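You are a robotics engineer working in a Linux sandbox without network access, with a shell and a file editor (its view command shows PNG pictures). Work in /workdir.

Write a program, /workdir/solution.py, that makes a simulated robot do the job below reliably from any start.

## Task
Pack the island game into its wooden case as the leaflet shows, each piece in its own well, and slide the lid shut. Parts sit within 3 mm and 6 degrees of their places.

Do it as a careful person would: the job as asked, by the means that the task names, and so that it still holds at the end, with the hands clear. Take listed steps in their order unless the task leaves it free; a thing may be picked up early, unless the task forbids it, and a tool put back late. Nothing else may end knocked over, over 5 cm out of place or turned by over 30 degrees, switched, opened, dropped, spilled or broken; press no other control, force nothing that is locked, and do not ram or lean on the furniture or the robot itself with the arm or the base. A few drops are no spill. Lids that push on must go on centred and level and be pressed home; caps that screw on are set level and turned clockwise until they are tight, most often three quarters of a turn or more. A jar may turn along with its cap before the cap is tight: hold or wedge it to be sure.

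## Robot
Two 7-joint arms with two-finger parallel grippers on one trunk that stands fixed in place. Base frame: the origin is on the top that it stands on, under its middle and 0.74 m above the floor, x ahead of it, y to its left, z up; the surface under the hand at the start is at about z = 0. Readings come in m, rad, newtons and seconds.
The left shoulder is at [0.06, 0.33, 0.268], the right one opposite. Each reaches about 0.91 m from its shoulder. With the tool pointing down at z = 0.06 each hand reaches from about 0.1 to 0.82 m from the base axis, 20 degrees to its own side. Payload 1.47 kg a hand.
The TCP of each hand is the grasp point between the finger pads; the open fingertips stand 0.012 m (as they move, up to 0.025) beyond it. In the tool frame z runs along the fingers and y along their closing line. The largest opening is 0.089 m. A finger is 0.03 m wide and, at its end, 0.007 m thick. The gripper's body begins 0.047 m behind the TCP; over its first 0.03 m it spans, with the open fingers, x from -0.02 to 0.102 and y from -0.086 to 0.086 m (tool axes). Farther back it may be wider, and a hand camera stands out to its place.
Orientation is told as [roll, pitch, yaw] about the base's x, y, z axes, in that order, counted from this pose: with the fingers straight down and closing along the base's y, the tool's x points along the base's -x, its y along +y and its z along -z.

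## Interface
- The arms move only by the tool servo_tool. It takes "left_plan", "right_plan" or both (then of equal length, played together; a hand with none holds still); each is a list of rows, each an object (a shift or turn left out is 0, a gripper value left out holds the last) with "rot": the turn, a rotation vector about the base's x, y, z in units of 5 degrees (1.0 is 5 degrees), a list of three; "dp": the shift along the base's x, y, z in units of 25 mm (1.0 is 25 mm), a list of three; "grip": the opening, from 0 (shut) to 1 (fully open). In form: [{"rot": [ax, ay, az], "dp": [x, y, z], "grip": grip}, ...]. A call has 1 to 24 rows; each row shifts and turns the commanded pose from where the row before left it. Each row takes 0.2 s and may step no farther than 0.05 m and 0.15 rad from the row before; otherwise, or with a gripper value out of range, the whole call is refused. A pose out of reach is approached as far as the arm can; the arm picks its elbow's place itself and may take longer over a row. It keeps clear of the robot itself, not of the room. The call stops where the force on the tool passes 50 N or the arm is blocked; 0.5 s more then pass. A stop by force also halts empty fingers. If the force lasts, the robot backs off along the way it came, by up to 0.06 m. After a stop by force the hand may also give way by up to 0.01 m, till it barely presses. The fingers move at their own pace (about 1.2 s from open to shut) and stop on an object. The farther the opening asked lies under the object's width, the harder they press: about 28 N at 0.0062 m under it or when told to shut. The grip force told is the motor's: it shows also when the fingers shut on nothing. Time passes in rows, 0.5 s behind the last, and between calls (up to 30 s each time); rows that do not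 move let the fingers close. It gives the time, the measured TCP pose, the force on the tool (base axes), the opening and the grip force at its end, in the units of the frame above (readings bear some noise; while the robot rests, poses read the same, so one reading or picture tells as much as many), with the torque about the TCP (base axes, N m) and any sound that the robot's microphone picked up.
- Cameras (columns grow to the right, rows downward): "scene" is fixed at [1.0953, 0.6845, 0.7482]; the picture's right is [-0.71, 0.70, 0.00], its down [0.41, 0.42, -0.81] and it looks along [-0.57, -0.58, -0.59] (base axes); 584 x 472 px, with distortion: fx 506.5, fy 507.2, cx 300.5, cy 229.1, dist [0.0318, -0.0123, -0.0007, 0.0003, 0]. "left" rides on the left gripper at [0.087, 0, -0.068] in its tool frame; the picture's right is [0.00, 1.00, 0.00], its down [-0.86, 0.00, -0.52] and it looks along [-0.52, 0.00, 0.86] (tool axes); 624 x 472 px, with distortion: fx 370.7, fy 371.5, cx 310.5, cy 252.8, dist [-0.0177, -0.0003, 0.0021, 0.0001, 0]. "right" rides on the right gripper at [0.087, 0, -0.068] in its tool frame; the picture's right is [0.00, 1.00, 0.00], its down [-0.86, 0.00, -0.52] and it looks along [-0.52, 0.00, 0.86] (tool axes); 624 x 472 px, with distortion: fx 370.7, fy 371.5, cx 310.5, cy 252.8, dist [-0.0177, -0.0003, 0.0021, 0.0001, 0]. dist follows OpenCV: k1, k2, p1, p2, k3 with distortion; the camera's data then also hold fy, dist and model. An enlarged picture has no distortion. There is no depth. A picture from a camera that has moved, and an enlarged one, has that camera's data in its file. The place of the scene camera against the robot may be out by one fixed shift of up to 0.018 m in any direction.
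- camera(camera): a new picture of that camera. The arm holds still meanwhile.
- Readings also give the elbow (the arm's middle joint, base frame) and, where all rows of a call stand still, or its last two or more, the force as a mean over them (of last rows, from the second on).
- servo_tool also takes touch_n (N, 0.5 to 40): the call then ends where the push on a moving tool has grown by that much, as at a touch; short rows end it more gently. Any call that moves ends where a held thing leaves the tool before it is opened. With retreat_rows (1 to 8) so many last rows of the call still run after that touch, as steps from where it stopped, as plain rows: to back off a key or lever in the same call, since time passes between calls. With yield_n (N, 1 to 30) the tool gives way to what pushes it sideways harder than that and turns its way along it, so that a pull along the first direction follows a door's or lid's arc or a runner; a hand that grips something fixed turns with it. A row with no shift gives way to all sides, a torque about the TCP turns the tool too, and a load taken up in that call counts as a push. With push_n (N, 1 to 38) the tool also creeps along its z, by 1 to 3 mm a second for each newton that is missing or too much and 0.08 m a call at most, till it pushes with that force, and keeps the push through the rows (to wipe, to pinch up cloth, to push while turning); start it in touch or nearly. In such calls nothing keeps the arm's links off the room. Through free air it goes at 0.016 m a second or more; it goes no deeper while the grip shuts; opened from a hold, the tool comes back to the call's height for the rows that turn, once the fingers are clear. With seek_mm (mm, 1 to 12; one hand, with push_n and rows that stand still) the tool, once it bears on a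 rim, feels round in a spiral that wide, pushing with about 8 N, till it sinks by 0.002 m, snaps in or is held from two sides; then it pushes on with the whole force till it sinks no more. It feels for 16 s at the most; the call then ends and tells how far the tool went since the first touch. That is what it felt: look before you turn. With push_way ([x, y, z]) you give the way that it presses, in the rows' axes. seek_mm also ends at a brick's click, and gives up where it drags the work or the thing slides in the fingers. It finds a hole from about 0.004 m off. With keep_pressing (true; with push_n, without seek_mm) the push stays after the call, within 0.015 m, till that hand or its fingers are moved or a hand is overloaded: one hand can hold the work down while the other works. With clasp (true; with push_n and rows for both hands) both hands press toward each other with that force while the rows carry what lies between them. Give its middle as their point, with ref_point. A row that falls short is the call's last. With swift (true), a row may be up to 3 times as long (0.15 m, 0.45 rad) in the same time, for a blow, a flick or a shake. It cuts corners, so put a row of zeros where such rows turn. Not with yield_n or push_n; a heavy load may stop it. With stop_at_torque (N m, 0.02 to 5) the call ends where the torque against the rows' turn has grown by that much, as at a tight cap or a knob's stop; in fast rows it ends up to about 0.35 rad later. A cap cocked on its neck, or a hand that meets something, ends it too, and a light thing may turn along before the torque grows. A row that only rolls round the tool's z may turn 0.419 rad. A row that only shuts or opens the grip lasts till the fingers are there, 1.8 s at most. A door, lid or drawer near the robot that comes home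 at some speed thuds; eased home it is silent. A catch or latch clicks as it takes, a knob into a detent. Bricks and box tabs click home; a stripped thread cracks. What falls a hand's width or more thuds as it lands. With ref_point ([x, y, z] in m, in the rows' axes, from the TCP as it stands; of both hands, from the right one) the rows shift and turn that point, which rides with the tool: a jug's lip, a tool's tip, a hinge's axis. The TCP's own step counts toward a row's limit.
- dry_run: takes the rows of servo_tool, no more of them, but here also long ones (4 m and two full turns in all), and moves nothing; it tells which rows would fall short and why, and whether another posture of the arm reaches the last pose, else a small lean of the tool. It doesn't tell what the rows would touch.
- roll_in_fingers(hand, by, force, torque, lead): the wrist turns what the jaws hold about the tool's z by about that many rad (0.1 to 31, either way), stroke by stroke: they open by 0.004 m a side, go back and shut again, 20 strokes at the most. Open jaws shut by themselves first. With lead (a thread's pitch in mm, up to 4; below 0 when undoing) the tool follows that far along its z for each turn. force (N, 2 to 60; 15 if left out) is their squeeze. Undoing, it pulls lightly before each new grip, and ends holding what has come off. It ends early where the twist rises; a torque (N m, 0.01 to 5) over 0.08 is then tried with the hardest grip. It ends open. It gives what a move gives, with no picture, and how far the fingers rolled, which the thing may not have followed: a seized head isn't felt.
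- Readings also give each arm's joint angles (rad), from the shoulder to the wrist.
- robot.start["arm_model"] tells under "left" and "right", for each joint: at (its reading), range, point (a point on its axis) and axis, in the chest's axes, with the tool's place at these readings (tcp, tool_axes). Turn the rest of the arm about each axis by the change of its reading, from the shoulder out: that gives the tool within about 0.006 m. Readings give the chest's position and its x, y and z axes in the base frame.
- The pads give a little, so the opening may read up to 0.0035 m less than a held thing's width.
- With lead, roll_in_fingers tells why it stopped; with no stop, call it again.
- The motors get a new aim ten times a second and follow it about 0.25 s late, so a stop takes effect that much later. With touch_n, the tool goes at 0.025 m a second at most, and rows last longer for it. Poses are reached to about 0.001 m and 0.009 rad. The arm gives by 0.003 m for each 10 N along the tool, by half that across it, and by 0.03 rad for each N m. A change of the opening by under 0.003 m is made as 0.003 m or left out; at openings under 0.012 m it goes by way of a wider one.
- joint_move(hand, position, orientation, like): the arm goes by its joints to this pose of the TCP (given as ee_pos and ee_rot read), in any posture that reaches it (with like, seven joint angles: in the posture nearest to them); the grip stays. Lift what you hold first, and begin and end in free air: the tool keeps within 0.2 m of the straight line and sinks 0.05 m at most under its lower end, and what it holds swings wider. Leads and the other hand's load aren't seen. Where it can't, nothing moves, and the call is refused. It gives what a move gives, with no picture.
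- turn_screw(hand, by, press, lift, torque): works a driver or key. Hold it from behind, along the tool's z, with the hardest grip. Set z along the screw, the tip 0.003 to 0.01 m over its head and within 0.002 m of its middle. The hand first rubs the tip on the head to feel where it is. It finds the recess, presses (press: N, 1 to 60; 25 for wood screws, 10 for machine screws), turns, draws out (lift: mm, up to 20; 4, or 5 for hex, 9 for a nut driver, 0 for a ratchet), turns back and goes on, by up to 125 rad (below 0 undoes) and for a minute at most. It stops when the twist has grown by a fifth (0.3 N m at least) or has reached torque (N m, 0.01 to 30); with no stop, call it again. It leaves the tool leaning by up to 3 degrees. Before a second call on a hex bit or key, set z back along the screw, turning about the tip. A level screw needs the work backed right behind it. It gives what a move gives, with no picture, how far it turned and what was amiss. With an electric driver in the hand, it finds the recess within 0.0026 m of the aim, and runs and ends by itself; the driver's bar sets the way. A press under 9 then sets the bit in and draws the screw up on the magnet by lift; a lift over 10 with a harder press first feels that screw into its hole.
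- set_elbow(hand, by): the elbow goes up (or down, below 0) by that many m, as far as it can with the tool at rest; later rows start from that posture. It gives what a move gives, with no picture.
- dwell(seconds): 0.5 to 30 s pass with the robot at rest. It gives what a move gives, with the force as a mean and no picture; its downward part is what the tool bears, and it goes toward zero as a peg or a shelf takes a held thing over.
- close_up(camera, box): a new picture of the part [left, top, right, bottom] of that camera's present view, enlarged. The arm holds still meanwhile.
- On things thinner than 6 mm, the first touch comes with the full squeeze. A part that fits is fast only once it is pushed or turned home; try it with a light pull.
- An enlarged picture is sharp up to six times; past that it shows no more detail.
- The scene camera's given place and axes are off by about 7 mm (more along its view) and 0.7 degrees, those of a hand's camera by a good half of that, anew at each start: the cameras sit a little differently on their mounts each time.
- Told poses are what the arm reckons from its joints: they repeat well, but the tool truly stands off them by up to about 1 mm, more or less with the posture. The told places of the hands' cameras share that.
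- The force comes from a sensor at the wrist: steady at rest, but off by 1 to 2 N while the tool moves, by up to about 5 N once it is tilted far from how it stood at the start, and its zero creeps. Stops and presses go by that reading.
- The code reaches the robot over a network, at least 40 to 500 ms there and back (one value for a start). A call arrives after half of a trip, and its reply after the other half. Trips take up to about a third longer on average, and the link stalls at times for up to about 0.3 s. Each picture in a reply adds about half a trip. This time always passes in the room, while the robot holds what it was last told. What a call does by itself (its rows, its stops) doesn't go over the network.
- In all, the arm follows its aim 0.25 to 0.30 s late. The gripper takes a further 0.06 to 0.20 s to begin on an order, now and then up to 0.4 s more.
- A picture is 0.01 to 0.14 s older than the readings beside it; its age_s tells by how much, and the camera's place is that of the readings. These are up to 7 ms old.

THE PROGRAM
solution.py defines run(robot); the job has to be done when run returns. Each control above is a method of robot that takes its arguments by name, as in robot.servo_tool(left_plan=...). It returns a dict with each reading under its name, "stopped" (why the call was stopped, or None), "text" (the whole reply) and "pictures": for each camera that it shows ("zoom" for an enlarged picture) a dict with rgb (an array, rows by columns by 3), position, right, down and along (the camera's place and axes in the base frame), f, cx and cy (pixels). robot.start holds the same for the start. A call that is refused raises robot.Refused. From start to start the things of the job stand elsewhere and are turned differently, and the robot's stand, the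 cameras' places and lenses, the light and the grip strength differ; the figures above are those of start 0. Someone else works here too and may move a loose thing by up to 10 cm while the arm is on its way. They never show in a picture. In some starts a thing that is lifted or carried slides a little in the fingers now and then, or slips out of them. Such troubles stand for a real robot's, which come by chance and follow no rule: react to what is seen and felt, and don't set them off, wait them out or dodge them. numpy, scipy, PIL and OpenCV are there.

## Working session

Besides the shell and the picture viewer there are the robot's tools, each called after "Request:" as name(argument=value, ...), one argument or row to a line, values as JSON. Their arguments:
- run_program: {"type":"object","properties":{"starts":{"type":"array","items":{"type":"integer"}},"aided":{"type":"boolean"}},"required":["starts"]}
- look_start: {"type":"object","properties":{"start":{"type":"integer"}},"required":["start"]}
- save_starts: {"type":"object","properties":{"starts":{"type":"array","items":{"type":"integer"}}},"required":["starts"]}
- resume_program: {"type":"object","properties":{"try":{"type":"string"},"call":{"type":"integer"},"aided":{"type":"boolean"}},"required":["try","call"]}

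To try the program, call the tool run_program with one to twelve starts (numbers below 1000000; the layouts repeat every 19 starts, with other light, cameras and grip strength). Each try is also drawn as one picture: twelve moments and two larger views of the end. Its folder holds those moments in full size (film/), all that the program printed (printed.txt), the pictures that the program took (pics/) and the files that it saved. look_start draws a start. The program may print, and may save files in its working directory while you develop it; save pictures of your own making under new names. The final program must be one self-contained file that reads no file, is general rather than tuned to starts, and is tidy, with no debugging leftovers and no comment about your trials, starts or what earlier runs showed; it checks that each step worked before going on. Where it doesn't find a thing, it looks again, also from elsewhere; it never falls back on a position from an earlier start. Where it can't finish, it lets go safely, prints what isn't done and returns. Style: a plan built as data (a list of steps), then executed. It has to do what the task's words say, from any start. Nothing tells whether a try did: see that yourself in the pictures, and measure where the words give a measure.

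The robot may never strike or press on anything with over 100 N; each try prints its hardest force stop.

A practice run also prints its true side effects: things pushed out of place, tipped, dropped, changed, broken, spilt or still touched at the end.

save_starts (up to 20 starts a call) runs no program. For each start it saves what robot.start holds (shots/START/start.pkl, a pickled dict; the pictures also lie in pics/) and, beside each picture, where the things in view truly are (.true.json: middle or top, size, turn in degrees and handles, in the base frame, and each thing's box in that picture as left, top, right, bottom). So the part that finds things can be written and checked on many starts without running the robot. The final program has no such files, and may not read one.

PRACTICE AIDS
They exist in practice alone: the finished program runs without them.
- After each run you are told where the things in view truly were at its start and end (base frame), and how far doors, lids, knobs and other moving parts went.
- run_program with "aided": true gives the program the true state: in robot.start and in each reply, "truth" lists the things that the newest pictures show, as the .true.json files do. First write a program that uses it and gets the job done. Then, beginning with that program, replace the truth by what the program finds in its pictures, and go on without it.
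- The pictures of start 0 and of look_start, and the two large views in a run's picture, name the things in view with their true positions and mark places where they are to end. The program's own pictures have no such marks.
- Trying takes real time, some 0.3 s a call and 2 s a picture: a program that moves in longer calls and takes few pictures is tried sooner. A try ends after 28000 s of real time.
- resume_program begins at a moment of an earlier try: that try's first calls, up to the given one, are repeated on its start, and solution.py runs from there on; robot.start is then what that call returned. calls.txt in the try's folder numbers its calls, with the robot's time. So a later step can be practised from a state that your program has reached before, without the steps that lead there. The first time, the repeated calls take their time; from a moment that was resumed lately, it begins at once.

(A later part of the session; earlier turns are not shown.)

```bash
        super().__init__(robot)
        self.stand = None               # the pose of the case when it was last found to stand well
        self.handled = set()

    def find_leaflet(self):
        """Find the leaflet's stand between the shoulders, which the arms have to keep clear of."""
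        starts = [shift(x, y) @ turn("z", yaw) for x, y, yaw in grid((200, 250), range(-160, 161, 40), (83, 97))]
        for yaw in (180, 160, 200, 140, 220):
            view = self.look(self.right, (250, 0, 90), 480, yaw, 45)
            fit = max((refine([view], SHAPES["leaflet"], start, freedom(15, 15, 6, 1, 1, 5)) for start in starts),
                      key=merit)
            if fit.edges > 0.72:
                self.poses["leaflet"] = fit.pose
                return
        raise Trouble("the leaflet is nowhere to be seen")

    def find_case(self):
        if not any(self.spot("case", view, slack=6.0) for view in self.vantages(None)):
            raise Trouble("the case is nowhere to be seen")

    def calibrate(self, side):
        """Work out how a hand's camera truly sits and sees colours, from four views of the case."""
        hand, fits = getattr(self, side), []
        for aside, distance, yaw in ((-30, 270, 90), (30, 270, 270), (-70, 200, 180), (70, 200, 180)):
            view = self.look(hand, self.poses["case"][:3, 3] + [0, aside, 30], distance, yaw, 26)
            fits.append(self.world.refit("case", [view], self.poses["case"], 6.0, False))
            if fits[-1].edges < 0.7:
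                self.find_case()
                raise Trouble("the case has moved")
        mount, case, misfit = solve_mount([match for fit in fits for match in fit.matches], self.poses["case"])
        if misfit > 0.9:
            raise Trouble(f"the views of the {side} camera do not agree")
        hand.mount, self.poses["case"] = mount, case
        hand.gains = hand.gains * np.median([fit.matches[0][0].balance(fit.pose) for fit in fits], axis=0)

    def lid_trouble(self, pose):
        """How much room and reach would be missing for the packing and the lid if the case stood at pose."""
        lid_way = apply(pose, Block((-130, -125, 60), (370, 125, 100)).frame())
        far_well, handle = apply(pose, [(89, 0, 0), (360, 0, 0)])
        return (np.maximum(-self.world.clearances(lid_way, "case", "lid"), 0).max()
                + sum(max(np.linalg.norm(point[:2] - hand.arm.shoulder[:2]) - 650, 0)
                      for hand, point in ((self.right, far_well), (self.left, handle), (self.left, pose[:3, 3]))))

    def arrange_case(self):
        """Stand the case between the trays with its open end to the left, where the lid has room to slide in."""
        def cost(pose):
            tight = np.maximum(10 - self.world.clearances(apply(pose, outline), "case")[1:], 0).max()
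            return 10 * tight + self.lid_trouble(pose) + np.linalg.norm(pose[:3, 3] - MIDDLE) / 20

        if self.stand is not None and "case" in self.poses and near(self.poses["case"], self.stand, 15, 6):
            return
        if not self.glance("case") or self.stand is not None:
            self.take_stock("case")
        case, outline = self.poses["case"], Block((-120, -85, 3), (120, 85, 64)).frame()
        goal = min((shift(x, y) @ turn("z", 90) for x, y in grid(range(440, 521, 20), range(-140, 141, 7))), key=cost)
        if (lean(case) > 0.5 or case[2, 3] > 2 or abs(wrap(heading(case) - 90)) > 15
                or self.lid_trouble(case) > self.lid_trouble(goal) + 10):
            hand = self.left if case[1, 3] + goal[1, 3] > 0 else self.right
            hand = self.carry("case", self.world.case_grips(), [hand, self.other(hand)], goal, CASE_LIFTS)
            self.put_down(hand, goal)
            if not self.glance("case"):
                raise Trouble("the case does not stand where it should")
        self.stand = self.poses["case"]

    def plan_move(self, name):
        """A hand, a grip and a goal that get a piece nearer to sitting in its well, and whether that is its seat.

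        Where it cannot go straight there, it goes to a tray: upright if possible, else turned half way or as it lies.
        """
        shape, nearer = SHAPES[name], self.nearer_hand(self.poses[name][:3, 3])
        stages = [[self.world.seat(name) @ twin for twin in shape.twins]]
        attitudes = shape.attitudes + (shape.doubles[1:] if shape.round else [])
        for tilt in (0, 90, 180):
            stages.append([shift(*spot) @ shift(z=-shape.bottom(attitude)) @ turn("z", yaw) @ attitude
                           for attitude in attitudes if abs(lean(attitude) - tilt) < 1
                           for spot in self.world.free_spots(name) for yaw in range(0, 360, 30)])
        for goals, hand in itertools.product(stages, (nearer, self.other(nearer))):
            plan = choose_grip(self.world, name, goals,
                               lambda tool: self.posture(hand, [shift(z=80) @ tool, tool]) is not None)
            if plan:
                return hand, *plan, goals is stages[0]
        raise Trouble(f"there is no way to take the {name}")

    def insert(self, hand, twin, radius):
        """Lower the held piece into its well, trying all round at radius if it meets the rim; tells if it went in."""
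        name = hand.load.name
        if not self.follow("case", self.hover(hand, self.world.seat(name) @ twin)):
            return False
        tool, rim = self.world.seat(name) @ twin @ inverse(hand.load.pose), INSERT_TOP - WELLS[name].floor
        if self.world.crowding((shift(z=2) @ tool)[None], round(hand.gap), name)[0] == np.inf:
            raise Trouble(f"the {name} has slid too far in the fingers")
        inward = self.poses["case"][:3, 1] * 2.5 * (WELLS[name].y < -40)
        hand.move(shift(*inward) @ self.raised(hand, tool, FREE - 6))
        for x, y in [(0, 0), *oval(radius, sides=int(7 * radius))]:
            if hand.move(shift(x, y, rim + 2) @ tool, touch_n=4) is None:
                hand.move(shift(x, y, -1.5) @ tool, step=2, touch_n=3)
            self.check_load(hand)
            height = hand.pose[2, 3] - tool[2, 3]
            if not rim - 4.5 < height < rim + 1.5:
                return height < rim
        return False

    def seat(self, hand, twin):
        """Put the held piece into its well and let go of it; tells whether it is then seen to sit there."""
        name = hand.load.name
        if not any(self.insert(hand, twin, radius) for radius in (0.9, 1.6, 0.9, 2.4)):
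            raise Trouble(f"the {name} does not go into its well")
        self.release(hand, RELEASE)
        self.rise(hand)
        hand.set_gap(OPEN)
        view = hand.view()
        return self.follow("case", view) and self.world.shows_seated(name, [view])

    def pack(self, name):
        """Put a piece into its well, in several moves if it has fallen over."""
        self.arrange_case()
        if name in self.handled or not self.glance(name):
            self.glance("case")
            self.examine(name)
            self.take_stock(name)
        self.handled.add(name)
        for _ in range(5):
            if self.world.is_seated(name, self.poses[name]):
                break
            hand, grip, goal, final = self.plan_move(name)
            self.take(hand, name, grip)
            if not final:
                self.lay(hand, goal)
            elif self.seat(hand, inverse(self.world.seat(name)) @ goal):
                break
            self.examine(name)
        else:
            raise Trouble(f"the {name} does not sit in its well")
        self.world.note_packed(name)

    def review(self):
        """See that each piece still sits in its well, and put back any that does not."""
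        self.glance("case")
        middle = apply(self.poses["case"], (0, 0, 30))
        views = [self.look(self.left, middle, 250, yaw, 25) for yaw in (120, 240)]
        if not all(self.follow("case", view) for view in views):
            raise Trouble("the case has moved")
        for name in WELLS:
            if name in self.world.packed:
                self.world.note_loose(name)
            if name in self.poses and self.world.shows_seated(name, views):
                self.world.note_packed(name)
            else:
                self.pack(name)

    def sight_lid(self, along):
        """See with the right camera, looking at that part of the case, how far the held lid has yet to slide."""
        self.check_load(self.left)
        case = self.poses["case"]
        view = self.look(self.right, apply(case, (along, 0, 50)), 320, heading(case), 42)
        if not self.follow("case", view):
            raise Trouble("the case has moved")
        self.check_load(self.left)
        if not any(self.world.track("lid", [view], spread) > 0.7 for spread in (3.0, 10.0, 3.0)):
            raise Trouble("the lid is not where the hand should hold it")
        self.left.load = self.left.load._replace(pose=inverse(self.left.pose) @ self.poses["lid"])
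        return self.world.lid_shortfall()

    def steer_lid(self, short, lift=0.6):
        """Move the held lid along the line of the grooves; tells whether it went freely."""
        stopped = self.left.move(self.world.lid_place(short, lift) @ inverse(self.left.load.pose), step=5, touch_n=2.5)
        self.check_load(self.left)
        return not stopped

    def feed_lid(self):
        """Bring the lid to the case's open end and feed its nose into the grooves."""
        if "lid" in self.handled:
            self.examine("lid")
            self.glance("case")
        self.handled.add("lid")
        if self.world.lid_shortfall() < LID_CLEAR - 20:
            self.take(self.left, "lid", LID_GRIP)
            self.steer_lid(self.world.lid_shortfall())
            places = []
        else:
            self.arrange_case()
            self.examine("lid")
            self.carry("lid", [LID_GRIP], [self.left], self.world.lid_place(LID_CLEAR, 3), LID_LIFTS)
            self.measure_load(self.left, self.left.view())
            self.sight_lid(110)
            self.steer_lid(LID_CLEAR - 6, 2.5)
            self.sight_lid(110)
            places = [(235, 2.5), (220, 2.5), (210, 0.6)]
        if places or self.world.lid_shortfall() > LID_FED:
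            all(self.steer_lid(*place) for place in [*places, (LID_FED - 20, 0.6)])
            if self.sight_lid(110) > LID_FED + 25:
                raise Trouble("the lid does not enter its grooves")

    def shut_lid(self):
        """Slide the lid up to the far wall, bit by bit, then let go of it and see that it is shut."""
        hand = self.left
        if not hand.load:
            self.feed_lid()
        for _ in range(12):
            short = self.sight_lid(-20)
            if not 0.8 < short < np.inf:
                break
            self.steer_lid(max(short - 50, 4) if short > 8 else -2)
        self.release(hand, 10)
        self.rise(hand)
        middle = apply(self.poses["case"], (-30, 0, LEDGE))
        views = [self.look(hand, middle, 260, heading(self.poses["case"]) + swing, 35) for swing in (0, 60)]
        if not (self.world.track("lid", views) and self.world.track("case", views, 7.0)
                and abs(self.world.lid_shortfall()) < 1.5):
            raise Trouble("the lid is not shut")

    def withdraw(self):
        for hand in self.hands:
            self.park(hand)

    def let_go(self):
        """Put whatever a hand holds back where it came from."""
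        for hand in (hand for hand in self.hands if hand.load):
            self.check_load(hand)
            name, origin = hand.load.name, hand.load.origin
            if name in WELLS:
                self.lay(hand, origin)
                continue
            self.park(self.other(hand))
            if name == "lid" and self.world.lid_shortfall() < LID_CLEAR:
                hand.move(shift(*self.poses["lid"][:3, 0] * (LID_CLEAR - self.world.lid_shortfall())) @ hand.aim, step=5)
                self.check_load(hand)
            self.bring(hand, origin, LID_LIFTS if name == "lid" else CASE_LIFTS)
            self.put_down(hand, origin)
E
cat > dev/faults.py <<'E'
# dev only: drop held pieces on purpose, to practise the recovery
_P_DROP=0.6; _DROPPED=set()
class _Faulty:
    def __init__(s,r): s.r=r; s.start=r.start; s.Refused=r.Refused; s.rng=np.random.default_rng(int(abs(r.start['left_ee_pos'][0]*1e5+r.start['pictures']['left']['f']*1e3)))
    def __getattr__(s,n): return getattr(s.r,n)
    def joint_move(s,**k):
        h=getattr(_PK[0],k['hand']); L=h.load
        if L and L.name in _WHAT and L.name not in _DROPPED:
            if L.name in WELLS or s.rng.random()<.45: _DROPPED.add(L.name)
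            else: return s.r.joint_move(**k)
            if s.rng.random()<_P_DROP or L.name not in WELLS:
                goal=rigid(Rotation.from_euler('xyz',k['orientation']).as_matrix(),1000*np.array(k['position']))@DOWN
                t=twist_to(h.pose,goal); t[3:]*=min(1,.5/max(np.linalg.norm(t[3:]),1e-6)); n=max(int(np.linalg.norm(t[:3])/s.rng.uniform(25,45))+1,5)
                i=max(0,min(n,int(s.rng.integers(-1,n+2))-2))
                rows=[{'dp':(t[:3]/n/25).tolist(),'rot':(np.degrees(t[3:])/n/5).tolist()} for _ in range(min(n,i+3))]+[{}]
                rows[i]={**rows[i],'grip':min(1,(h.gap+4)/OPEN)}
                print('FAULT',L.name,i,n)
                s.r.servo_tool(**{h.name+'_plan':rows})
                r=dict(s.r.servo_tool(**{h.name+'_plan':[{'grip':max(0,L.width-7)/OPEN}]})); r['stopped']='fault'; return r
        return s.r.joint_move(**k)
_WHAT=set(WELLS)
_plain=run
def experiment(robot): _plain(_Faulty(robot))
E
python3 - <<'E'
exec(open('/workdir/dev/ed.py').read())
sub('dev/debug.py',"'lid_offset'):","'lid_offset','lowest','looker'):")
sub('dev/debug.py',"for _n in ('detect','refit','shows_seated','lid_shortfall'): _wrap(World,_n)","for _n in ('detect','refit','shows_seated','lid_shortfall'): _wrap(World,_n)\n_wrap(World,'locate',True)")
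sub('dev/debug.py',"('solve_mount','find_tray','choose_grip')","('solve_mount','find_tray','choose_grip','tumble')")
sub('dev/debug.py',"not in ('detect','refit'):","not in ('detect','refit','tumble','find_leaflet') and not (f.f_code.co_name=='fit_from' and f.f_back.f_code.co_name[0]=='<'):")
sub('dev/debug.py',"P and dict(poses=","P and dict(packed=set(P.world.packed),handled=set(P.handled),stand=P.stand,lost=dict(P.world.lost),offsets={h.name:list(h.offsets) for h in P.hands},poses=")
sub('dev/debug.py',"    P.poses.update(snap['poses'])\n","""    P.poses.update(snap['poses']); W=P.world
    W.packed=set(snap.get('packed',[n for n in WELLS if n not in P.poses])); W.shapes['case']=CaseShape(W.packed)
    P.handled=set(snap.get('handled',W.packed)); P.stand=snap.get('stand',P.poses['case']); W.lost=snap.get('lost',{})
    for h in P.hands: h.offsets=snap.get('offsets',{}).get(h.name,[0.])
""")
E
cat > dev/t29.py <<'E'
from vt import *
class R: pass
def packer(d,i):
    start,calls=pickle.load(open('runs/%s/calls.pkl'%d,'rb')); r=R(); r.start=start; P=Packer(r); s=calls[i][3]; W=P.world
    P.poses.update(s['poses']); W.packed=set(s.get('packed',[n for n in WELLS if n not in P.poses])); W.shapes['case']=CaseShape(W.packed); return P,calls
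def tell(P,name):
    t=time.time()
    try: h,g,goal,fin=P.plan_move(name)
    except Trouble as e: print(name,'NONE %.1fs'%(time.time()-t)); return
    a,b=P.poses[name]@g.pose,goal@g.pose
    print(name,h.name,'final' if fin else 'lay %.0f'%lean(goal),'w',g.width,g.opening,'rel',(inverse(g.pose)[:3,3]-[0,0,finger_reach(g.width)]).round(1),'pick y%.0f l%.0f'%(tool_yaw(a),lean(a@DOWN)),'place',b[:3,3].round(),'y%.0f l%.0f'%(tool_yaw(b),lean(b@DOWN)),'%.1fs'%(time.time()-t))
    return goal,fin
if __name__=='__main__':
    P,calls=packer('013_start5',62)
    for n in WELLS: tell(P,n); P.world.note_packed(n)
    for d,n in (('013_start6','coin pot'),('013_start10','lighthouse')):
        P,calls=packer(d,-1)
        for _ in range(4):
            r=tell(P,n)
            if not r or r[1]: break
            P.poses[n]=r[0]
E
dev/build.sh && python3 dev/t29.py
```

```text
2003 linesTraceback (most recent call last):
  File "/workdir/dev/t29.py", line 15, in <module>
    for n in WELLS: tell(P,n); P.world.note_packed(n)
                    ~~~~^^^^^
  File "/workdir/dev/t29.py", line 8, in tell
    try: h,g,goal,fin=P.plan_move(name)
                      ~~~~~~~~~~~^^^^^^
  File "dev/p6_job.py", line 442, in plan_move
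    plan = choose_grip(self.world, name, goals,
                       lambda tool: self.posture(hand, [shift(z=80) @ tool, tool]) is not None)
  File "dev/p5_world.py", line 215, in choose_grip
    if best is None and hindrance(way, lying, RELEASE).min() == np.inf:
                        ~~~~~~~~~^^^^^^^^^^^^^^^^^^^^^
  File "dev/p5_world.py", line 201, in hindrance
    return costs + (0 if costs.min() < np.inf and reachable(tools[costs.argmin()]) else np.inf)
                                                  ~~~~~~~~~^^^^^^^^^^^^^^^^^^^^^^^
  File "dev/p6_job.py", line 443, in <lambda>
    lambda tool: self.posture(hand, [shift(z=80) @ tool, tool]) is not None)
                 ~~~~~~~~~~~~^^^^^^^^^^^^^^^^^^^^^^^^^^^^^^^^^^
  File "dev/p6_job.py", line 44, in posture
    other_joints = other.arm.solve(other.parking) if start is None else other.joints
                                   ^^^^^^^^^^^^^
AttributeError: 'Hand' object has no attribute 'parking'
```

```bash
cd /workdir && wc -l dev/p*.py && cat dev/p4_hand.py
```

```text
  492 dev/p1_shapes.py
  402 dev/p2_vision.py
   64 dev/p3_arm.py
   84 dev/p4_hand.py
  227 dev/p5_world.py
  593 dev/p6_job.py
   39 dev/p7_plan.py
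 1901 total


# --------------------------------------------------------------------- hands

OPEN = 89.0


class Trouble(Exception):
    """Something went wrong that another attempt may put right."""


class Hand:
    """One arm with its gripper and camera; readings is shared and always holds the robot's last reply."""

    def __init__(self, robot, name, readings):
        self.robot, self.name, self.readings = robot, name, readings
        self.arm = Arm(robot.start, name)
        self.side = np.sign(self.arm.shoulder[1])
        self.mount, self.gains = np.eye(4), np.ones(3)
        self.offsets = [0.0]            # where along the tool's y the camera has seen the middle of held things
        self.aim = self.pose
        self.load = None

    @property
    def pose(self):
        rotation = Rotation.from_euler("xyz", self.readings[self.name + "_ee_rot"]).as_matrix()
        return rigid(rotation, 1000 * np.array(self.readings[self.name + "_ee_pos"])) @ DOWN

    @property
    def gap(self):
        return 1000 * self.readings[self.name + "_finger_gap"]

    @property
    def joints(self):
        return np.array(self.readings[self.name + "_joint angles"])

    def fingers(self):
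        return [block.at(self.pose) for block in finger_blocks(self.gap)]

    def servo(self, rows, **options):
        """Play the rows; returns why they were cut short, if they were."""
        for first in range(0, len(rows), 24):
            self.readings.update(self.robot.servo_tool(**{self.name + "_plan": rows[first:first + 24]}, **options))
            if self.readings["stopped"]:
                break
        if self.readings["stopped"] or "push_n" in options or not near(self.pose, self.aim, 5, 2):
            self.aim = self.pose
        return self.readings["stopped"]

    def move(self, goal, step=25.0, **options):
        """Go straight to goal, by step a row."""
        twist, self.aim = twist_to(self.aim, goal), goal
        count = int(max(np.linalg.norm(twist[:3]) / step, np.linalg.norm(twist[3:]) / 0.1)) + 1
        row = {"dp": (twist[:3] / count / 25).tolist(), "rot": (np.degrees(twist[3:]) / count / 5).tolist()}
        return self.servo([row] * count, **options)

    def set_gap(self, gap):
        self.servo([{"grip": float(np.clip(gap / OPEN, 0, 1))}])

    def jump(self, goal, joints):
        """Go to goal by the joints, or in a straight line if the robot refuses that; tells whether it got there."""
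        orientation = Rotation.from_matrix((goal @ DOWN)[:3, :3]).as_euler("xyz")
        try:
            self.readings.update(self.robot.joint_move(hand=self.name, position=(goal[:3, 3] / 1000).tolist(),
                                                       orientation=orientation.tolist(), like=joints.tolist()))
            self.aim = goal if near(self.pose, goal, 5, 2) and not self.readings["stopped"] else self.pose
        except self.robot.Refused:
            if abs(joints - self.joints).max() < 0.8:
                self.move(goal)
        return near(self.pose, goal, 6, 2)

    def view(self):
        picture = self.robot.camera(camera=self.name)["pictures"][self.name]
        return View(picture, self.mount, self.fingers(), self.gains)


def gaze(point, distance, yaw, slant):
    """The tool's pose from which its camera looks at a point, slant degrees from straight down."""
    attitude = turn("z", yaw) @ turn("y", CAMERA_SLANT - slant) @ DOWN @ CAMERA
    return rigid(attitude[:3, :3], point) @ shift(z=-distance) @ inverse(CAMERA)


def tool_yaw(pose):
    return np.degrees(np.arctan2(-pose[0, 1], pose[1, 1]))
```

```bash
cd /workdir && cat dev/p1_shapes.py
```

```text
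"""Pack the island game into its case and slide the lid shut.

Things are found by fitting shape models to the pictures of the hand cameras.
PLAN, at the end of the file, lists the steps of the job.  Lengths are in
millimetres and poses are 4x4 matrices in the base frame.
"""
import functools
import itertools
from collections import namedtuple

import cv2
import numpy as np
from scipy.ndimage import gaussian_filter1d, grey_dilation
from scipy.optimize import least_squares
from scipy.spatial.distance import cdist
from scipy.spatial.transform import Rotation

# ------------------------------------------------------------------ geometry

UP = np.array([0.0, 0.0, 1.0])


def rigid(rotation=None, position=(0, 0, 0)):
    pose = np.eye(4)
    if rotation is not None:
        pose[:3, :3] = rotation
    pose[:3, 3] = position
    return pose


def shift(x=0.0, y=0.0, z=0.0):
    return rigid(None, (x, y, z))


def turn(axis, degrees):
    return rigid(Rotation.from_euler(axis, degrees, degrees=True).as_matrix())


def inverse(pose):
    return rigid(pose[:3, :3].T, -pose[:3, :3].T @ pose[:3, 3])


def apply(pose, points):
    return np.asarray(points, float) @ pose[:3, :3].T + pose[:3, 3]


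def nudge(pose, twist):
    """The pose shifted by twist[:3] and turned about its origin by twist[3:]."""
    return rigid(Rotation.from_rotvec(twist[3:]).as_matrix() @ pose[:3, :3], pose[:3, 3] + twist[:3])


def twist_to(pose, goal):
    """The twist that nudges pose to goal."""
    spin = Rotation.from_matrix(goal[:3, :3] @ pose[:3, :3].T).as_rotvec()
    return np.r_[goal[:3, 3] - pose[:3, 3], spin]


def apart(pose, other):
    """Distance, and angle in degrees, between two poses."""
    twist = twist_to(pose, other)
    return np.linalg.norm(twist[:3]), np.degrees(np.linalg.norm(twist[3:]))


def near(pose, other, distance, degrees):
    gap, angle = apart(pose, other)
    return gap <= distance and angle <= degrees


def heading(pose):
    return np.degrees(np.arctan2(pose[1, 0], pose[0, 0]))


def lean(pose):
    return np.degrees(np.arccos(np.clip(pose[2, 2], -1, 1)))


def wrap(degrees, period=360):
    return (degrees + period / 2) % period - period / 2


def unit(vectors):
    return vectors / np.maximum(np.linalg.norm(vectors, axis=-1, keepdims=True), 1e-9)


def grid(*axes):
    return np.array(list(itertools.product(*axes)), float)


class Block:
    """A box from low to high in the frame of pose: something that hides or is in the way."""

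    def __init__(self, low, high, pose=None):
        self.low, self.high = np.array(low, float), np.array(high, float)
        self.pose = np.eye(4) if pose is None else pose

    def at(self, pose):
        return Block(self.low, self.high, pose @ self.pose)

    def corners(self):
        return apply(self.pose, grid(*zip(self.low, self.high)))

    def frame(self, spacing=12.0):
        """Points along the edges of the box."""
        ticks = [np.linspace(a, b, int((b - a) / spacing) + 2) for a, b in zip(self.low, self.high)]
        points = grid(*ticks)
        return apply(self.pose, points[((points == self.low) | (points == self.high)).sum(1) >= 2])

    def distance(self, points):
        """Signed distance of points from the box."""
        local = apply(inverse(self.pose), points)
        out = np.maximum(self.low - local, local - self.high)
        return np.linalg.norm(np.maximum(out, 0), axis=-1) + np.minimum(out.max(-1), 0)

    def hides(self, points, eye):
        back = inverse(self.pose)
        local = apply(back, points)
        ray = apply(back, eye) - local + 1e-9
        a, b = (self.low - local) / ray, (self.high - local) / ray
        return np.minimum(np.maximum(a, b).min(-1), 1) > np.maximum(np.minimum(a, b).max(-1), 0)


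# -------------------------------------------------------------------- shapes

# Each paint runs from its palest to its deepest look in (log R/G, log G/B),
# followed by the range of its brightness.
PAINTS = {
    "red": ((0.50, 0.08), (1.50, 0.25), 30, 300),
    "blue": ((-0.15, -0.25), (-0.60, -0.70), 25, 300),
    "green": ((-0.26, 0.30), (-0.75, 0.75), 25, 300),
    "yellow": ((0.02, 0.60), (0.36, 1.50), 50, 300),
    "teal": ((-0.32, 0.00), (-1.20, 0.06), 25, 300),
    "orange": ((0.46, 0.58), (0.80, 1.15), 70, 300),
    "gold": ((0.17, 0.66), (0.50, 1.45), 40, 300),
    "pink": ((0.20, 0.00), (0.60, 0.08), 70, 300),
    "white": ((0.00, 0.00), (0.10, 0.18), 90, 300),
    "chalk": ((0.02, 0.04), (0.28, 0.30), 70, 300),
    "cream": ((0.04, 0.12), (0.20, 0.36), 70, 300),
    "grey": ((-0.03, -0.03), (0.07, 0.08), 0, 135),
    "dark": ((-0.02, -0.02), (0.20, 0.24), 0, 150),
    "walnut": ((0.30, 0.22), (0.62, 0.66), 20, 230),
    "pine": ((0.08, 0.26), (0.26, 0.50), 80, 300),
    "sky": ((-0.25, -0.10), (-0.62, -0.20), 50, 300),
    "beam": ((-0.08, 0.03), (-0.18, 0.12), 90, 300),
    "grass": ((-0.16, 0.38), (-0.30, 0.65), 60, 300),
    "print": ((0.00, 0.00), (0.35, 0.45), 0, 170),
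}


def oblong(length, width, x=0.0, y=0.0):
    return np.array([[-1, -1], [1, -1], [1, 1], [-1, 1]]) * [length / 2, width / 2] + [x, y]


def oval(rx, ry=None, x=0.0, y=0.0, sides=24):
    angle = np.arange(sides) * 2 * np.pi / sides
    return np.c_[x + rx * np.cos(angle), y + (ry or rx) * np.sin(angle)]


def level(outline, z):
    return np.c_[outline, np.full(len(outline), z)]


def inside(outline, points):
    """Which points lie within the polygon."""
    a, b = outline[:, None], np.roll(outline, -1, 0)[:, None]
    x, y = points[:, 0], points[:, 1]
    crossing = a[..., 0] + (y - a[..., 1]) * (b[..., 0] - a[..., 0]) / (b[..., 1] - a[..., 1] + 1e-12)
    return (((a[..., 1] > y) != (b[..., 1] > y)) & (x < crossing)).sum(0) % 2 == 1


def area_vector(corners):
    return np.cross(corners, np.roll(corners, -1, 0)).sum(0) / 2


class Shape:
    """The look of a thing, as spots on its faces and marks along their borders.

    A mark has its face to the left of its direction.  It shows as an outline
    where the face beyond it is turned away, else only if the border is sharp.
    """

    SPOT = np.dtype([("at", float, 3), ("normal", float, 3), ("area", float), ("paint", "U8")])
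    MARK = np.dtype([("at", float, 3), ("along", float, 3), ("normal", float, 3), ("beyond", float, 3),
                     ("sharp", bool), ("round", float), ("paint", "U8")])

    def __init__(self, size, key, pitch):
        self.size, self.key, self.pitch = np.array(size, float), key, pitch
        self.spots, self.marks = np.zeros(0, self.SPOT), np.zeros(0, self.MARK)
        self.screens = []
        self.solids = [Block(-self.size / 2, self.size / 2)]
        self.floors = []
        self.round = False
        self.print = None               # the paint that tells its doubles apart
        self.twins = [np.eye(4)]        # turns that change nothing
        self.doubles = [np.eye(4)]      # turns that change only the print
        self.attitudes = [np.eye(4)]    # the ways it can lie, upright first
        self.pinches = []

    def border(self, a, b, normal, beyond, paint, sharp=False, rounding=0.0):
        count = max(1, int(np.linalg.norm(b - a) / self.pitch * 1.6))
        marks = [(a + (b - a) * (i + 0.75) / (count + 0.5), unit(b - a), normal, beyond, sharp, rounding, paint)
                 for i in range(count)]
        self.marks = np.r_[self.marks, np.array(marks, self.MARK)]

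    def cover(self, corners, paint, weight=1.0):
        """Spread spots over a flat face, in place of any that were there."""
        area = area_vector(corners)
        normal, first = unit(area), unit(corners[1] - corners[0])
        frame = rigid(np.c_[first, np.cross(normal, first), normal], corners.mean(0))
        outline = apply(inverse(frame), corners)[:, :2]
        old = apply(inverse(frame), self.spots["at"])
        self.spots = self.spots[~(inside(outline, old) & (abs(old[:, 2]) < 0.01))]
        counts = np.maximum(1, np.round(np.ptp(outline, axis=0) / self.pitch)).astype(int)
        points = outline.min(0) + np.ptp(outline, axis=0) * grid(*[(np.arange(n) + 0.5) / n for n in counts])
        points = apply(frame, level(points[inside(outline, points)], 0))
        if paint:
            spots = [(p, normal, weight * np.linalg.norm(area) / len(points), paint) for p in points]
            self.spots = np.r_[self.spots, np.array(spots, self.SPOT)]

    def loft(self, rings, paints, frame=np.eye(4), rounding=0.0):
        """Add a solid through (outline, z) rings, with a paint for each band between them."""
        rings = [apply(frame, level(outline, z)) for outline, z in rings]
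        faces = [(rings[0][::-1], paints[0]), (rings[-1], paints[-1])]
        for low, high, paint in zip(rings, rings[1:], paints):
            faces += [(np.array([low[i - 1], low[i], high[i], high[i - 1]]), paint) for i in range(len(low))]
        sides = {}
        for corners, paint in faces:
            self.cover(corners, paint)
            for a, b in zip(corners, np.roll(corners, -1, 0)):
                sides[tuple(a), tuple(b)] = unit(area_vector(corners)), paint
        for (a, b), (normal, paint) in sides.items():
            beyond, other = sides[b, a]
            sharp = other != paint or normal @ beyond < 0.75
            self.border(np.array(a), np.array(b), normal, beyond, paint, sharp, rounding)
        return self

    def decal(self, outline, paint, frame, weight=1.0, edged=True):
        """Add a print; its outline runs anticlockwise in the xy plane of frame."""
        corners = apply(frame, level(np.array(outline, float), 0))
        self.cover(corners, paint, weight)
        if edged:
            for a, b in zip(corners, np.roll(corners, -1, 0)):
                self.border(a, b, frame[:3, 2], -frame[:3, 2], paint)

    def pinch(self, frame, width, x, z):
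        """Note that fingers closing along the y of frame find this width over these ranges of its x and z."""
        self.pinches.append((frame, width, grid(np.linspace(*x, 15), [0], np.linspace(*z, 15))))

    def bottom(self, pose):
        return apply(pose, self.marks["at"])[:, 2].min()

    def hides(self, points, eye):
        hidden = np.zeros(len(points), bool)
        for screen in self.screens:
            hidden |= screen.hides(points, eye)
        return hidden


# The case's frame lies under its middle, with x towards the end that takes the lid.
CASE_SIZE = (240, 170, 64)
INSERT_TOP, LEDGE = 20.0, 53.0
Well = namedtuple("Well", "x y floor outline paint")
WELLS = {
    "red box": Well(-78, 46, 6, oblong(33.2, 43.2), "red"),
    "blue box": Well(-26, 46, 6, oblong(33.2, 43.2), "blue"),
    "green box": Well(26, 46, 6, oblong(33.2, 43.2), "green"),
    "yellow box": Well(78, 46, 6, oblong(33.2, 43.2), "yellow"),
    "teal deck": Well(-66, -6, 5, oblong(69.2, 19.2), "teal"),
    "orange deck": Well(-66, -46, 5, oblong(69.2, 19.2), "orange"),
    "sand timer": Well(24, -5, 10, oblong(76.2, 28.9), "white"),
    "lighthouse": Well(89, -3, 8, oval(10.5), "white"),
    "coin pot": Well(86, -47, 8, oval(15.6), "white"),
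    "first die": Well(0, -49, 12, oblong(21.2, 21.2), "white"),
    "second die": Well(40, -49, 12, oblong(21.2, 21.2), "white"),
}


def seat_in_case(name):
    well = WELLS[name]
    return shift(well.x, well.y, well.floor + 0.8 + SHAPES[name].size[2] / 2)


class CaseShape(Shape):
    """The case, with the named pieces in their wells."""

    def __init__(self, packed=()):
        super().__init__(CASE_SIZE, "grey", 9.0)
        self.solids = [Block((-120, -85, 0), (120, -77, 64)), Block((-120, 77, 0), (120, 85, 64)),
                       Block((-120, -85, 0), (-112, 85, 64)), Block((112, -85, 0), (120, 85, LEDGE))]
        self.floors = [Block((-112, -77, 0), (112, 77, INSERT_TOP))]
        self.screens = [Block(wall.low + 0.6, wall.high - 0.6) for wall in self.solids]
        pieces = [SHAPES[name].solids[0].at(seat_in_case(name)) for name in packed]
        self.solids += pieces
        self.screens += pieces
        self.decal(oblong(224, 154), "grey", shift(z=INSERT_TOP))
        for outline in (oblong(240, 8, 0, 81), oblong(240, 8, 0, -81), oblong(8, 154, -116, 0)):
            self.cover(level(outline, 64), "walnut")
        half = [(-112, 77), (110, 77), (110, 81), (120, 81), (120, 85), (-120, 85)]
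        rim = level(half + [(x, -y) for x, y in half[::-1]], 64)
        ledge, foot = level(oblong(8, 154, 116), LEDGE), level(oblong(240, 170), 0)
        for a, b in [*zip(rim, np.roll(rim, -1, 0)), ledge[[1, 2]], ledge[[3, 0]]]:
            self.border(a, b, UP, np.cross(unit(b - a), UP), "walnut", True, 0.6)
        for a, b in zip(foot, np.roll(foot, -1, 0)):
            self.border(a, b, np.cross(unit(b - a), UP), -UP, "walnut", True, 0.6)
        for well in WELLS.values():
            mouth = level(well.outline + [well.x, well.y], INSERT_TOP)
            drop = UP * (well.floor + 0.2 - INSERT_TOP)
            self.cover(mouth, None)
            self.cover(mouth + drop, well.paint, 3.0)
            for a, b in zip(mouth, np.roll(mouth, -1, 0)):
                inward = np.cross(UP, unit(b - a))
                self.border(a, b, UP, inward, well.paint)
                self.border(a + drop, b + drop, UP, -inward, well.paint)

    def hides(self, points, eye):
        rise = (INSERT_TOP - points[:, 2:]) / (eye[2] - points[:, 2:])
        crossing = points + (eye - points) * rise
        sunk = points[:, 2] < INSERT_TOP - 1
        for well in WELLS.values():
            sunk[sunk] = ~inside(well.outline + [well.x, well.y], crossing[sunk])
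        return sunk | super().hides(points, eye)


def cuboid(size, paint, pitch, rounding):
    outline = oblong(*size[:2])
    shape = Shape(size, paint, pitch)
    shape.doubles += [turn(axis, 180) for axis in "zxy"]
    shape.attitudes += [turn("x", 90), turn("y", 90), turn("x", 180), turn("x", -90), turn("y", -90)]
    for frame in (np.eye(4), turn("z", 90), turn("x", 90)):
        x, y, z = abs(apply(frame, size)).round() / 2
        shape.pinch(frame, 2 * y, (rounding - x, x - rounding), (rounding - z, z - rounding))
    return shape.loft([(outline, -size[2] / 2), (outline, size[2] / 2)], [paint], rounding=rounding)


def box_shape(paint):
    shape = cuboid((32, 42, 36), paint, 4.0, 2.0)
    shape.print = "white"
    half = [(2.5, -14.5), (10.4, -14.5), (5.9, -1.4), (11.7, 3.4), (2.9, 6.4), (4.3, 9.1), (4.0, 12.1), (2.3, 14.1)]
    shape.decal([(0, -9.2)] + half + [(0, 14.7)] + [(-x, y) for x, y in half[::-1]], "white", shift(z=18), 2.0)
    return shape


def deck_shape(paint):
    shape = cuboid((68, 18, 44), paint, 4.5, 1.7)
    shape.print = "cream"
    shape.twins.append(turn("z", 180))
    for side in (0, 180):
        face = turn("z", side) @ turn("x", 90) @ shift(z=9)
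        shape.decal(oblong(68, 12, 0, -16), "cream", face, edged=False)
    shape.marks["paint"][(shape.marks["at"][:, 2] < -10) & (abs(shape.marks["normal"][:, 1]) > 0.9)] = "cream"
    return shape


def die_shape():
    shape = cuboid((20, 20, 20), "white", 3.0, 1.6)
    shape.key, shape.print = "pip", "dark"
    shape.doubles = [turn("z", yaw) @ attitude for attitude in shape.attitudes for yaw in range(0, 360, 90)]
    two, four = [(-1, 1), (1, -1)], [(-1, 1), (1, -1), (-1, -1), (1, 1)]
    faces = [(turn("y", -90), [(0, 0)]), (turn("x", 180), two), (turn("x", 90), two + [(0, 0)]),
             (turn("x", -90), four), (np.eye(4), four + [(0, 0)]), (turn("y", 90), four + [(0, -1), (0, 1)])]
    for frame, pips in faces:
        for x, y in pips:
            shape.decal(oval(1.9, None, 5 * x, 5 * y, 6), "dark", frame @ shift(z=10), 5.0)
    return shape


def timer_shape():
    shape = Shape((75, 27.7, 24), "pink", 3.5)
    shape.twins = [turn("z", yaw) @ turn("x", roll) for yaw in (0, 180) for roll in range(0, 360, 60)]
    shape.attitudes.append(turn("y", 90))
    shape.pinch(turn("z", 90), 75, (-10, 10), (-10, 10))
    shape.pinch(turn("x", 90), 24, (30, 37), (-6, 6))
    shape.pinch(np.eye(4), 22, (-14, 14), (0, 0))
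    for side in (0, 180):
        frame = turn("z", side) @ turn("y", 90) @ turn("z", 90)
        cap = oval(13.86, sides=6)
        shape.loft([(cap, 29.4), (cap, 37.5)], ["walnut"], frame, 1.6)
        bulb = [(oval(r, sides=16), z) for r, z in ((1.5, 0.1), (8, 12.3), (8.5, 22), (8, 29.3))]
        shape.loft(bulb, ["pink"] * 3, frame)
        shape.screens += [Block((-6.5, -11.5, 31), (6.5, 11.5, 37), frame @ turn("z", a)) for a in (0, 60, 120)]
        shape.screens.append(Block((-5, -5, 13), (5, 5, 30), frame))
    shape.marks = shape.marks[abs(shape.marks["at"][:, 0]) > 1]
    return shape


def turned_shape(width, height, profile, paints, pitch):
    """A round thing through (radius, height) rings."""
    shape = Shape((width, width, height), paints[-1], pitch)
    shape.round, shape.twins = True, [turn("z", yaw) for yaw in range(0, 360, 15)]
    shape.attitudes.append(turn("x", 90))
    return shape.loft([(oval(radius), z - height / 2) for radius, z in profile], paints)


def lighthouse_shape():
    profile = [(9.7, 0), (9.6, 13.8), (8.6, 22.9), (7.8, 32.5), (8.9, 32.8), (0.6, 41.25)]
    shape = turned_shape(20, 41, profile, ["chalk", "red", "chalk", "red", "red"], 3.5)
    shape.pinch(np.eye(4), 19.5, (0, 0), (-19, 12))
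    shape.marks = shape.marks[~np.isin(shape.marks["at"][:, 2] + 20.5, (32.5, 41.25))]
    shape.screens = [Block((-6, -6, 12.2), (6, 6, 12.4), turn("z", yaw)) for yaw in (0, 30, 60)]
    return shape


def pot_shape():
    shape = turned_shape(30, 33, [(14.6, 0), (15, 31.4), (14.1, 32.5)], ["gold", "gold"], 4.0)
    shape.pinch(np.eye(4), 30, (0, 0), (-15, 15))
    shape.pinch(turn("x", 90), 33, (-10, 10), (-10, 10))
    shape.print = "dark"
    shape.doubles.append(turn("x", 180))
    seam = [((x, y, 7.3), (x / 15, y / 15, 0), 3.0, "dark") for x, y in oval(15)]
    shape.spots = np.r_[shape.spots, np.array(seam, Shape.SPOT)]
    return shape


# The lid's frame lies under its middle, with x towards the handle.
LID_THICKNESS = 4.0
LID_HANDLE = Block((101.5, -60, LID_THICKNESS), (115.5, 60, 21))


def lid_shape():
    shape = Shape((231, 161, 21), "sky", 9.0)
    shape.solids = [Block((-115.5, -80.5, 0), (115.5, 80.5, LID_THICKNESS)), LID_HANDLE]
    shape.screens = [Block(LID_HANDLE.low + 1, LID_HANDLE.high - 1)]
    top = shift(z=LID_THICKNESS)
    shape.decal(oblong(230.2, 159.4), "pine", top, 0.3)
    shape.decal(oblong(189, 99.2, -7.0, 15.9), "sky", top)
    shape.decal([(-86.8, 58.2), (-86.8, 23.8), (28, 41.7)], "beam", top)
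    shape.decal(oval(40.2, 18, 32.7, -6.6), "cream", top)
    shape.decal(oval(32.3, 14, 32.7, -0.1), "grass", top, 2.0)
    marks = shape.marks
    shape.marks = marks[~((marks["paint"] == "cream") & (marks["at"][:, 1] > 3))]
    bar = oblong(*(LID_HANDLE.high - LID_HANDLE.low)[:2], (LID_HANDLE.low[0] + LID_HANDLE.high[0]) / 2)
    return shape.loft([(bar, LID_THICKNESS), (bar, LID_HANDLE.high[2])], ["walnut"], rounding=1.5)


def leaflet_shape():
    """Its frame lies under the middle of the card, which faces -y."""
    shape = Shape((416, 150, 266), "white", 22.0)
    card = shift(y=-73, z=9) @ turn("x", 60)
    shape.solids = [Block((-210, -8, -4), (210, 297, 0), card)]
    shape.decal(oblong(416, 297, 0, 148.5), "white", card)
    drawing = np.array([(-45, -21), (30.5, -37), (45, 4), (45, 19.5), (-31, 36.5), (-45, -10.5)])
    for middle in ((-148.5, 187), (-49, 187), (150, 187), (-148.5, 56.5), (50.5, 69)):
        shape.decal(drawing + middle, "print", card)
    shape.decal(oblong(90, 63.5, 150, 63), "print", card)
    for middle in ((57, 188), (-49, 55)):
        shape.decal(oblong(76, 54, *middle), "print", card, edged=False)
    return shape


def tray_shape(bars=()):
    shape = Shape((290, 290, 17), "pine", 12.0)
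    shape.solids = [Block((139, -145, 0), (145, 145, 17), turn("z", a)) for a in (0, 90, 180, 270)]
    shape.solids += [Block((-106, y - 6, 0), (25, y + 6, 17)) for y in bars]
    shape.floors = [Block((-145, -145, 0), (145, 145, 5))]
    return shape


SHAPES = {
    **{paint + " box": box_shape(paint) for paint in ("red", "blue", "green", "yellow")},
    **{paint + " deck": deck_shape(paint) for paint in ("teal", "orange")},
    **dict.fromkeys(("first die", "second die"), die_shape()),
    "left tray": tray_shape(bars=(-75, 75)), "right tray": tray_shape(),
    "sand timer": timer_shape(), "lighthouse": lighthouse_shape(), "coin pot": pot_shape(),
    "case": CaseShape(), "lid": lid_shape(), "leaflet": leaflet_shape(),
}


def finger_reach(gap):
    """How far the fingertips stand beyond the TCP; the fingers swing on 55 mm links."""
    return np.sqrt(55.0 ** 2 - (gap / 2 - 9.0) ** 2) - 30.0


def finger_blocks(gap):
    """The fingers and their links in the tool's frame."""
    tip, half = finger_reach(gap), gap / 2
    return [Block((-width, half + inner, tip - top), (width, half + outer, tip - bottom), turn("z", side))
            for side in (0, 180)
            for width, inner, outer, bottom, top in ((16.8, 0.5, 7.5, -0.8, 41), (9, 5, 14, 7, 41),
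                                                     (16, 3, 18, 39, 58), (16, 3, 48, 50, 90))]


@functools.lru_cache(maxsize=64)
def hand_points(gap):
    """Points on the fingers, the gripper's body, its camera and the wrist, in the tool's frame."""
    tip, half = finger_reach(gap), gap / 2
    side = np.r_[grid(np.linspace(-16, 16, 7), (half, half + 7), tip - np.arange(0, 41, 5)),
                 grid((-9, 0, 9), [half + 13.3], tip - np.arange(7.5, 41, 4)),
                 grid((-15, 0, 15), [half + 16.5], tip - np.array([43, 47, 51])),
                 grid((-15, 15), [half / 2 + 40], [tip / 2 - 49])]
    body = np.r_[grid((-38, 0, 38), np.linspace(-60, 60, 9), (-77, -110, -150)),
                 grid((-20, 20), np.linspace(-1, 1, 11) * (half / 2 + 64), [-47]),
                 grid((70, 86, 104), (-16, 0, 16), (-47, -85)), level(oval(55, sides=12), -190)]
    return np.r_[side, side * [1, -1, 1], body]
```

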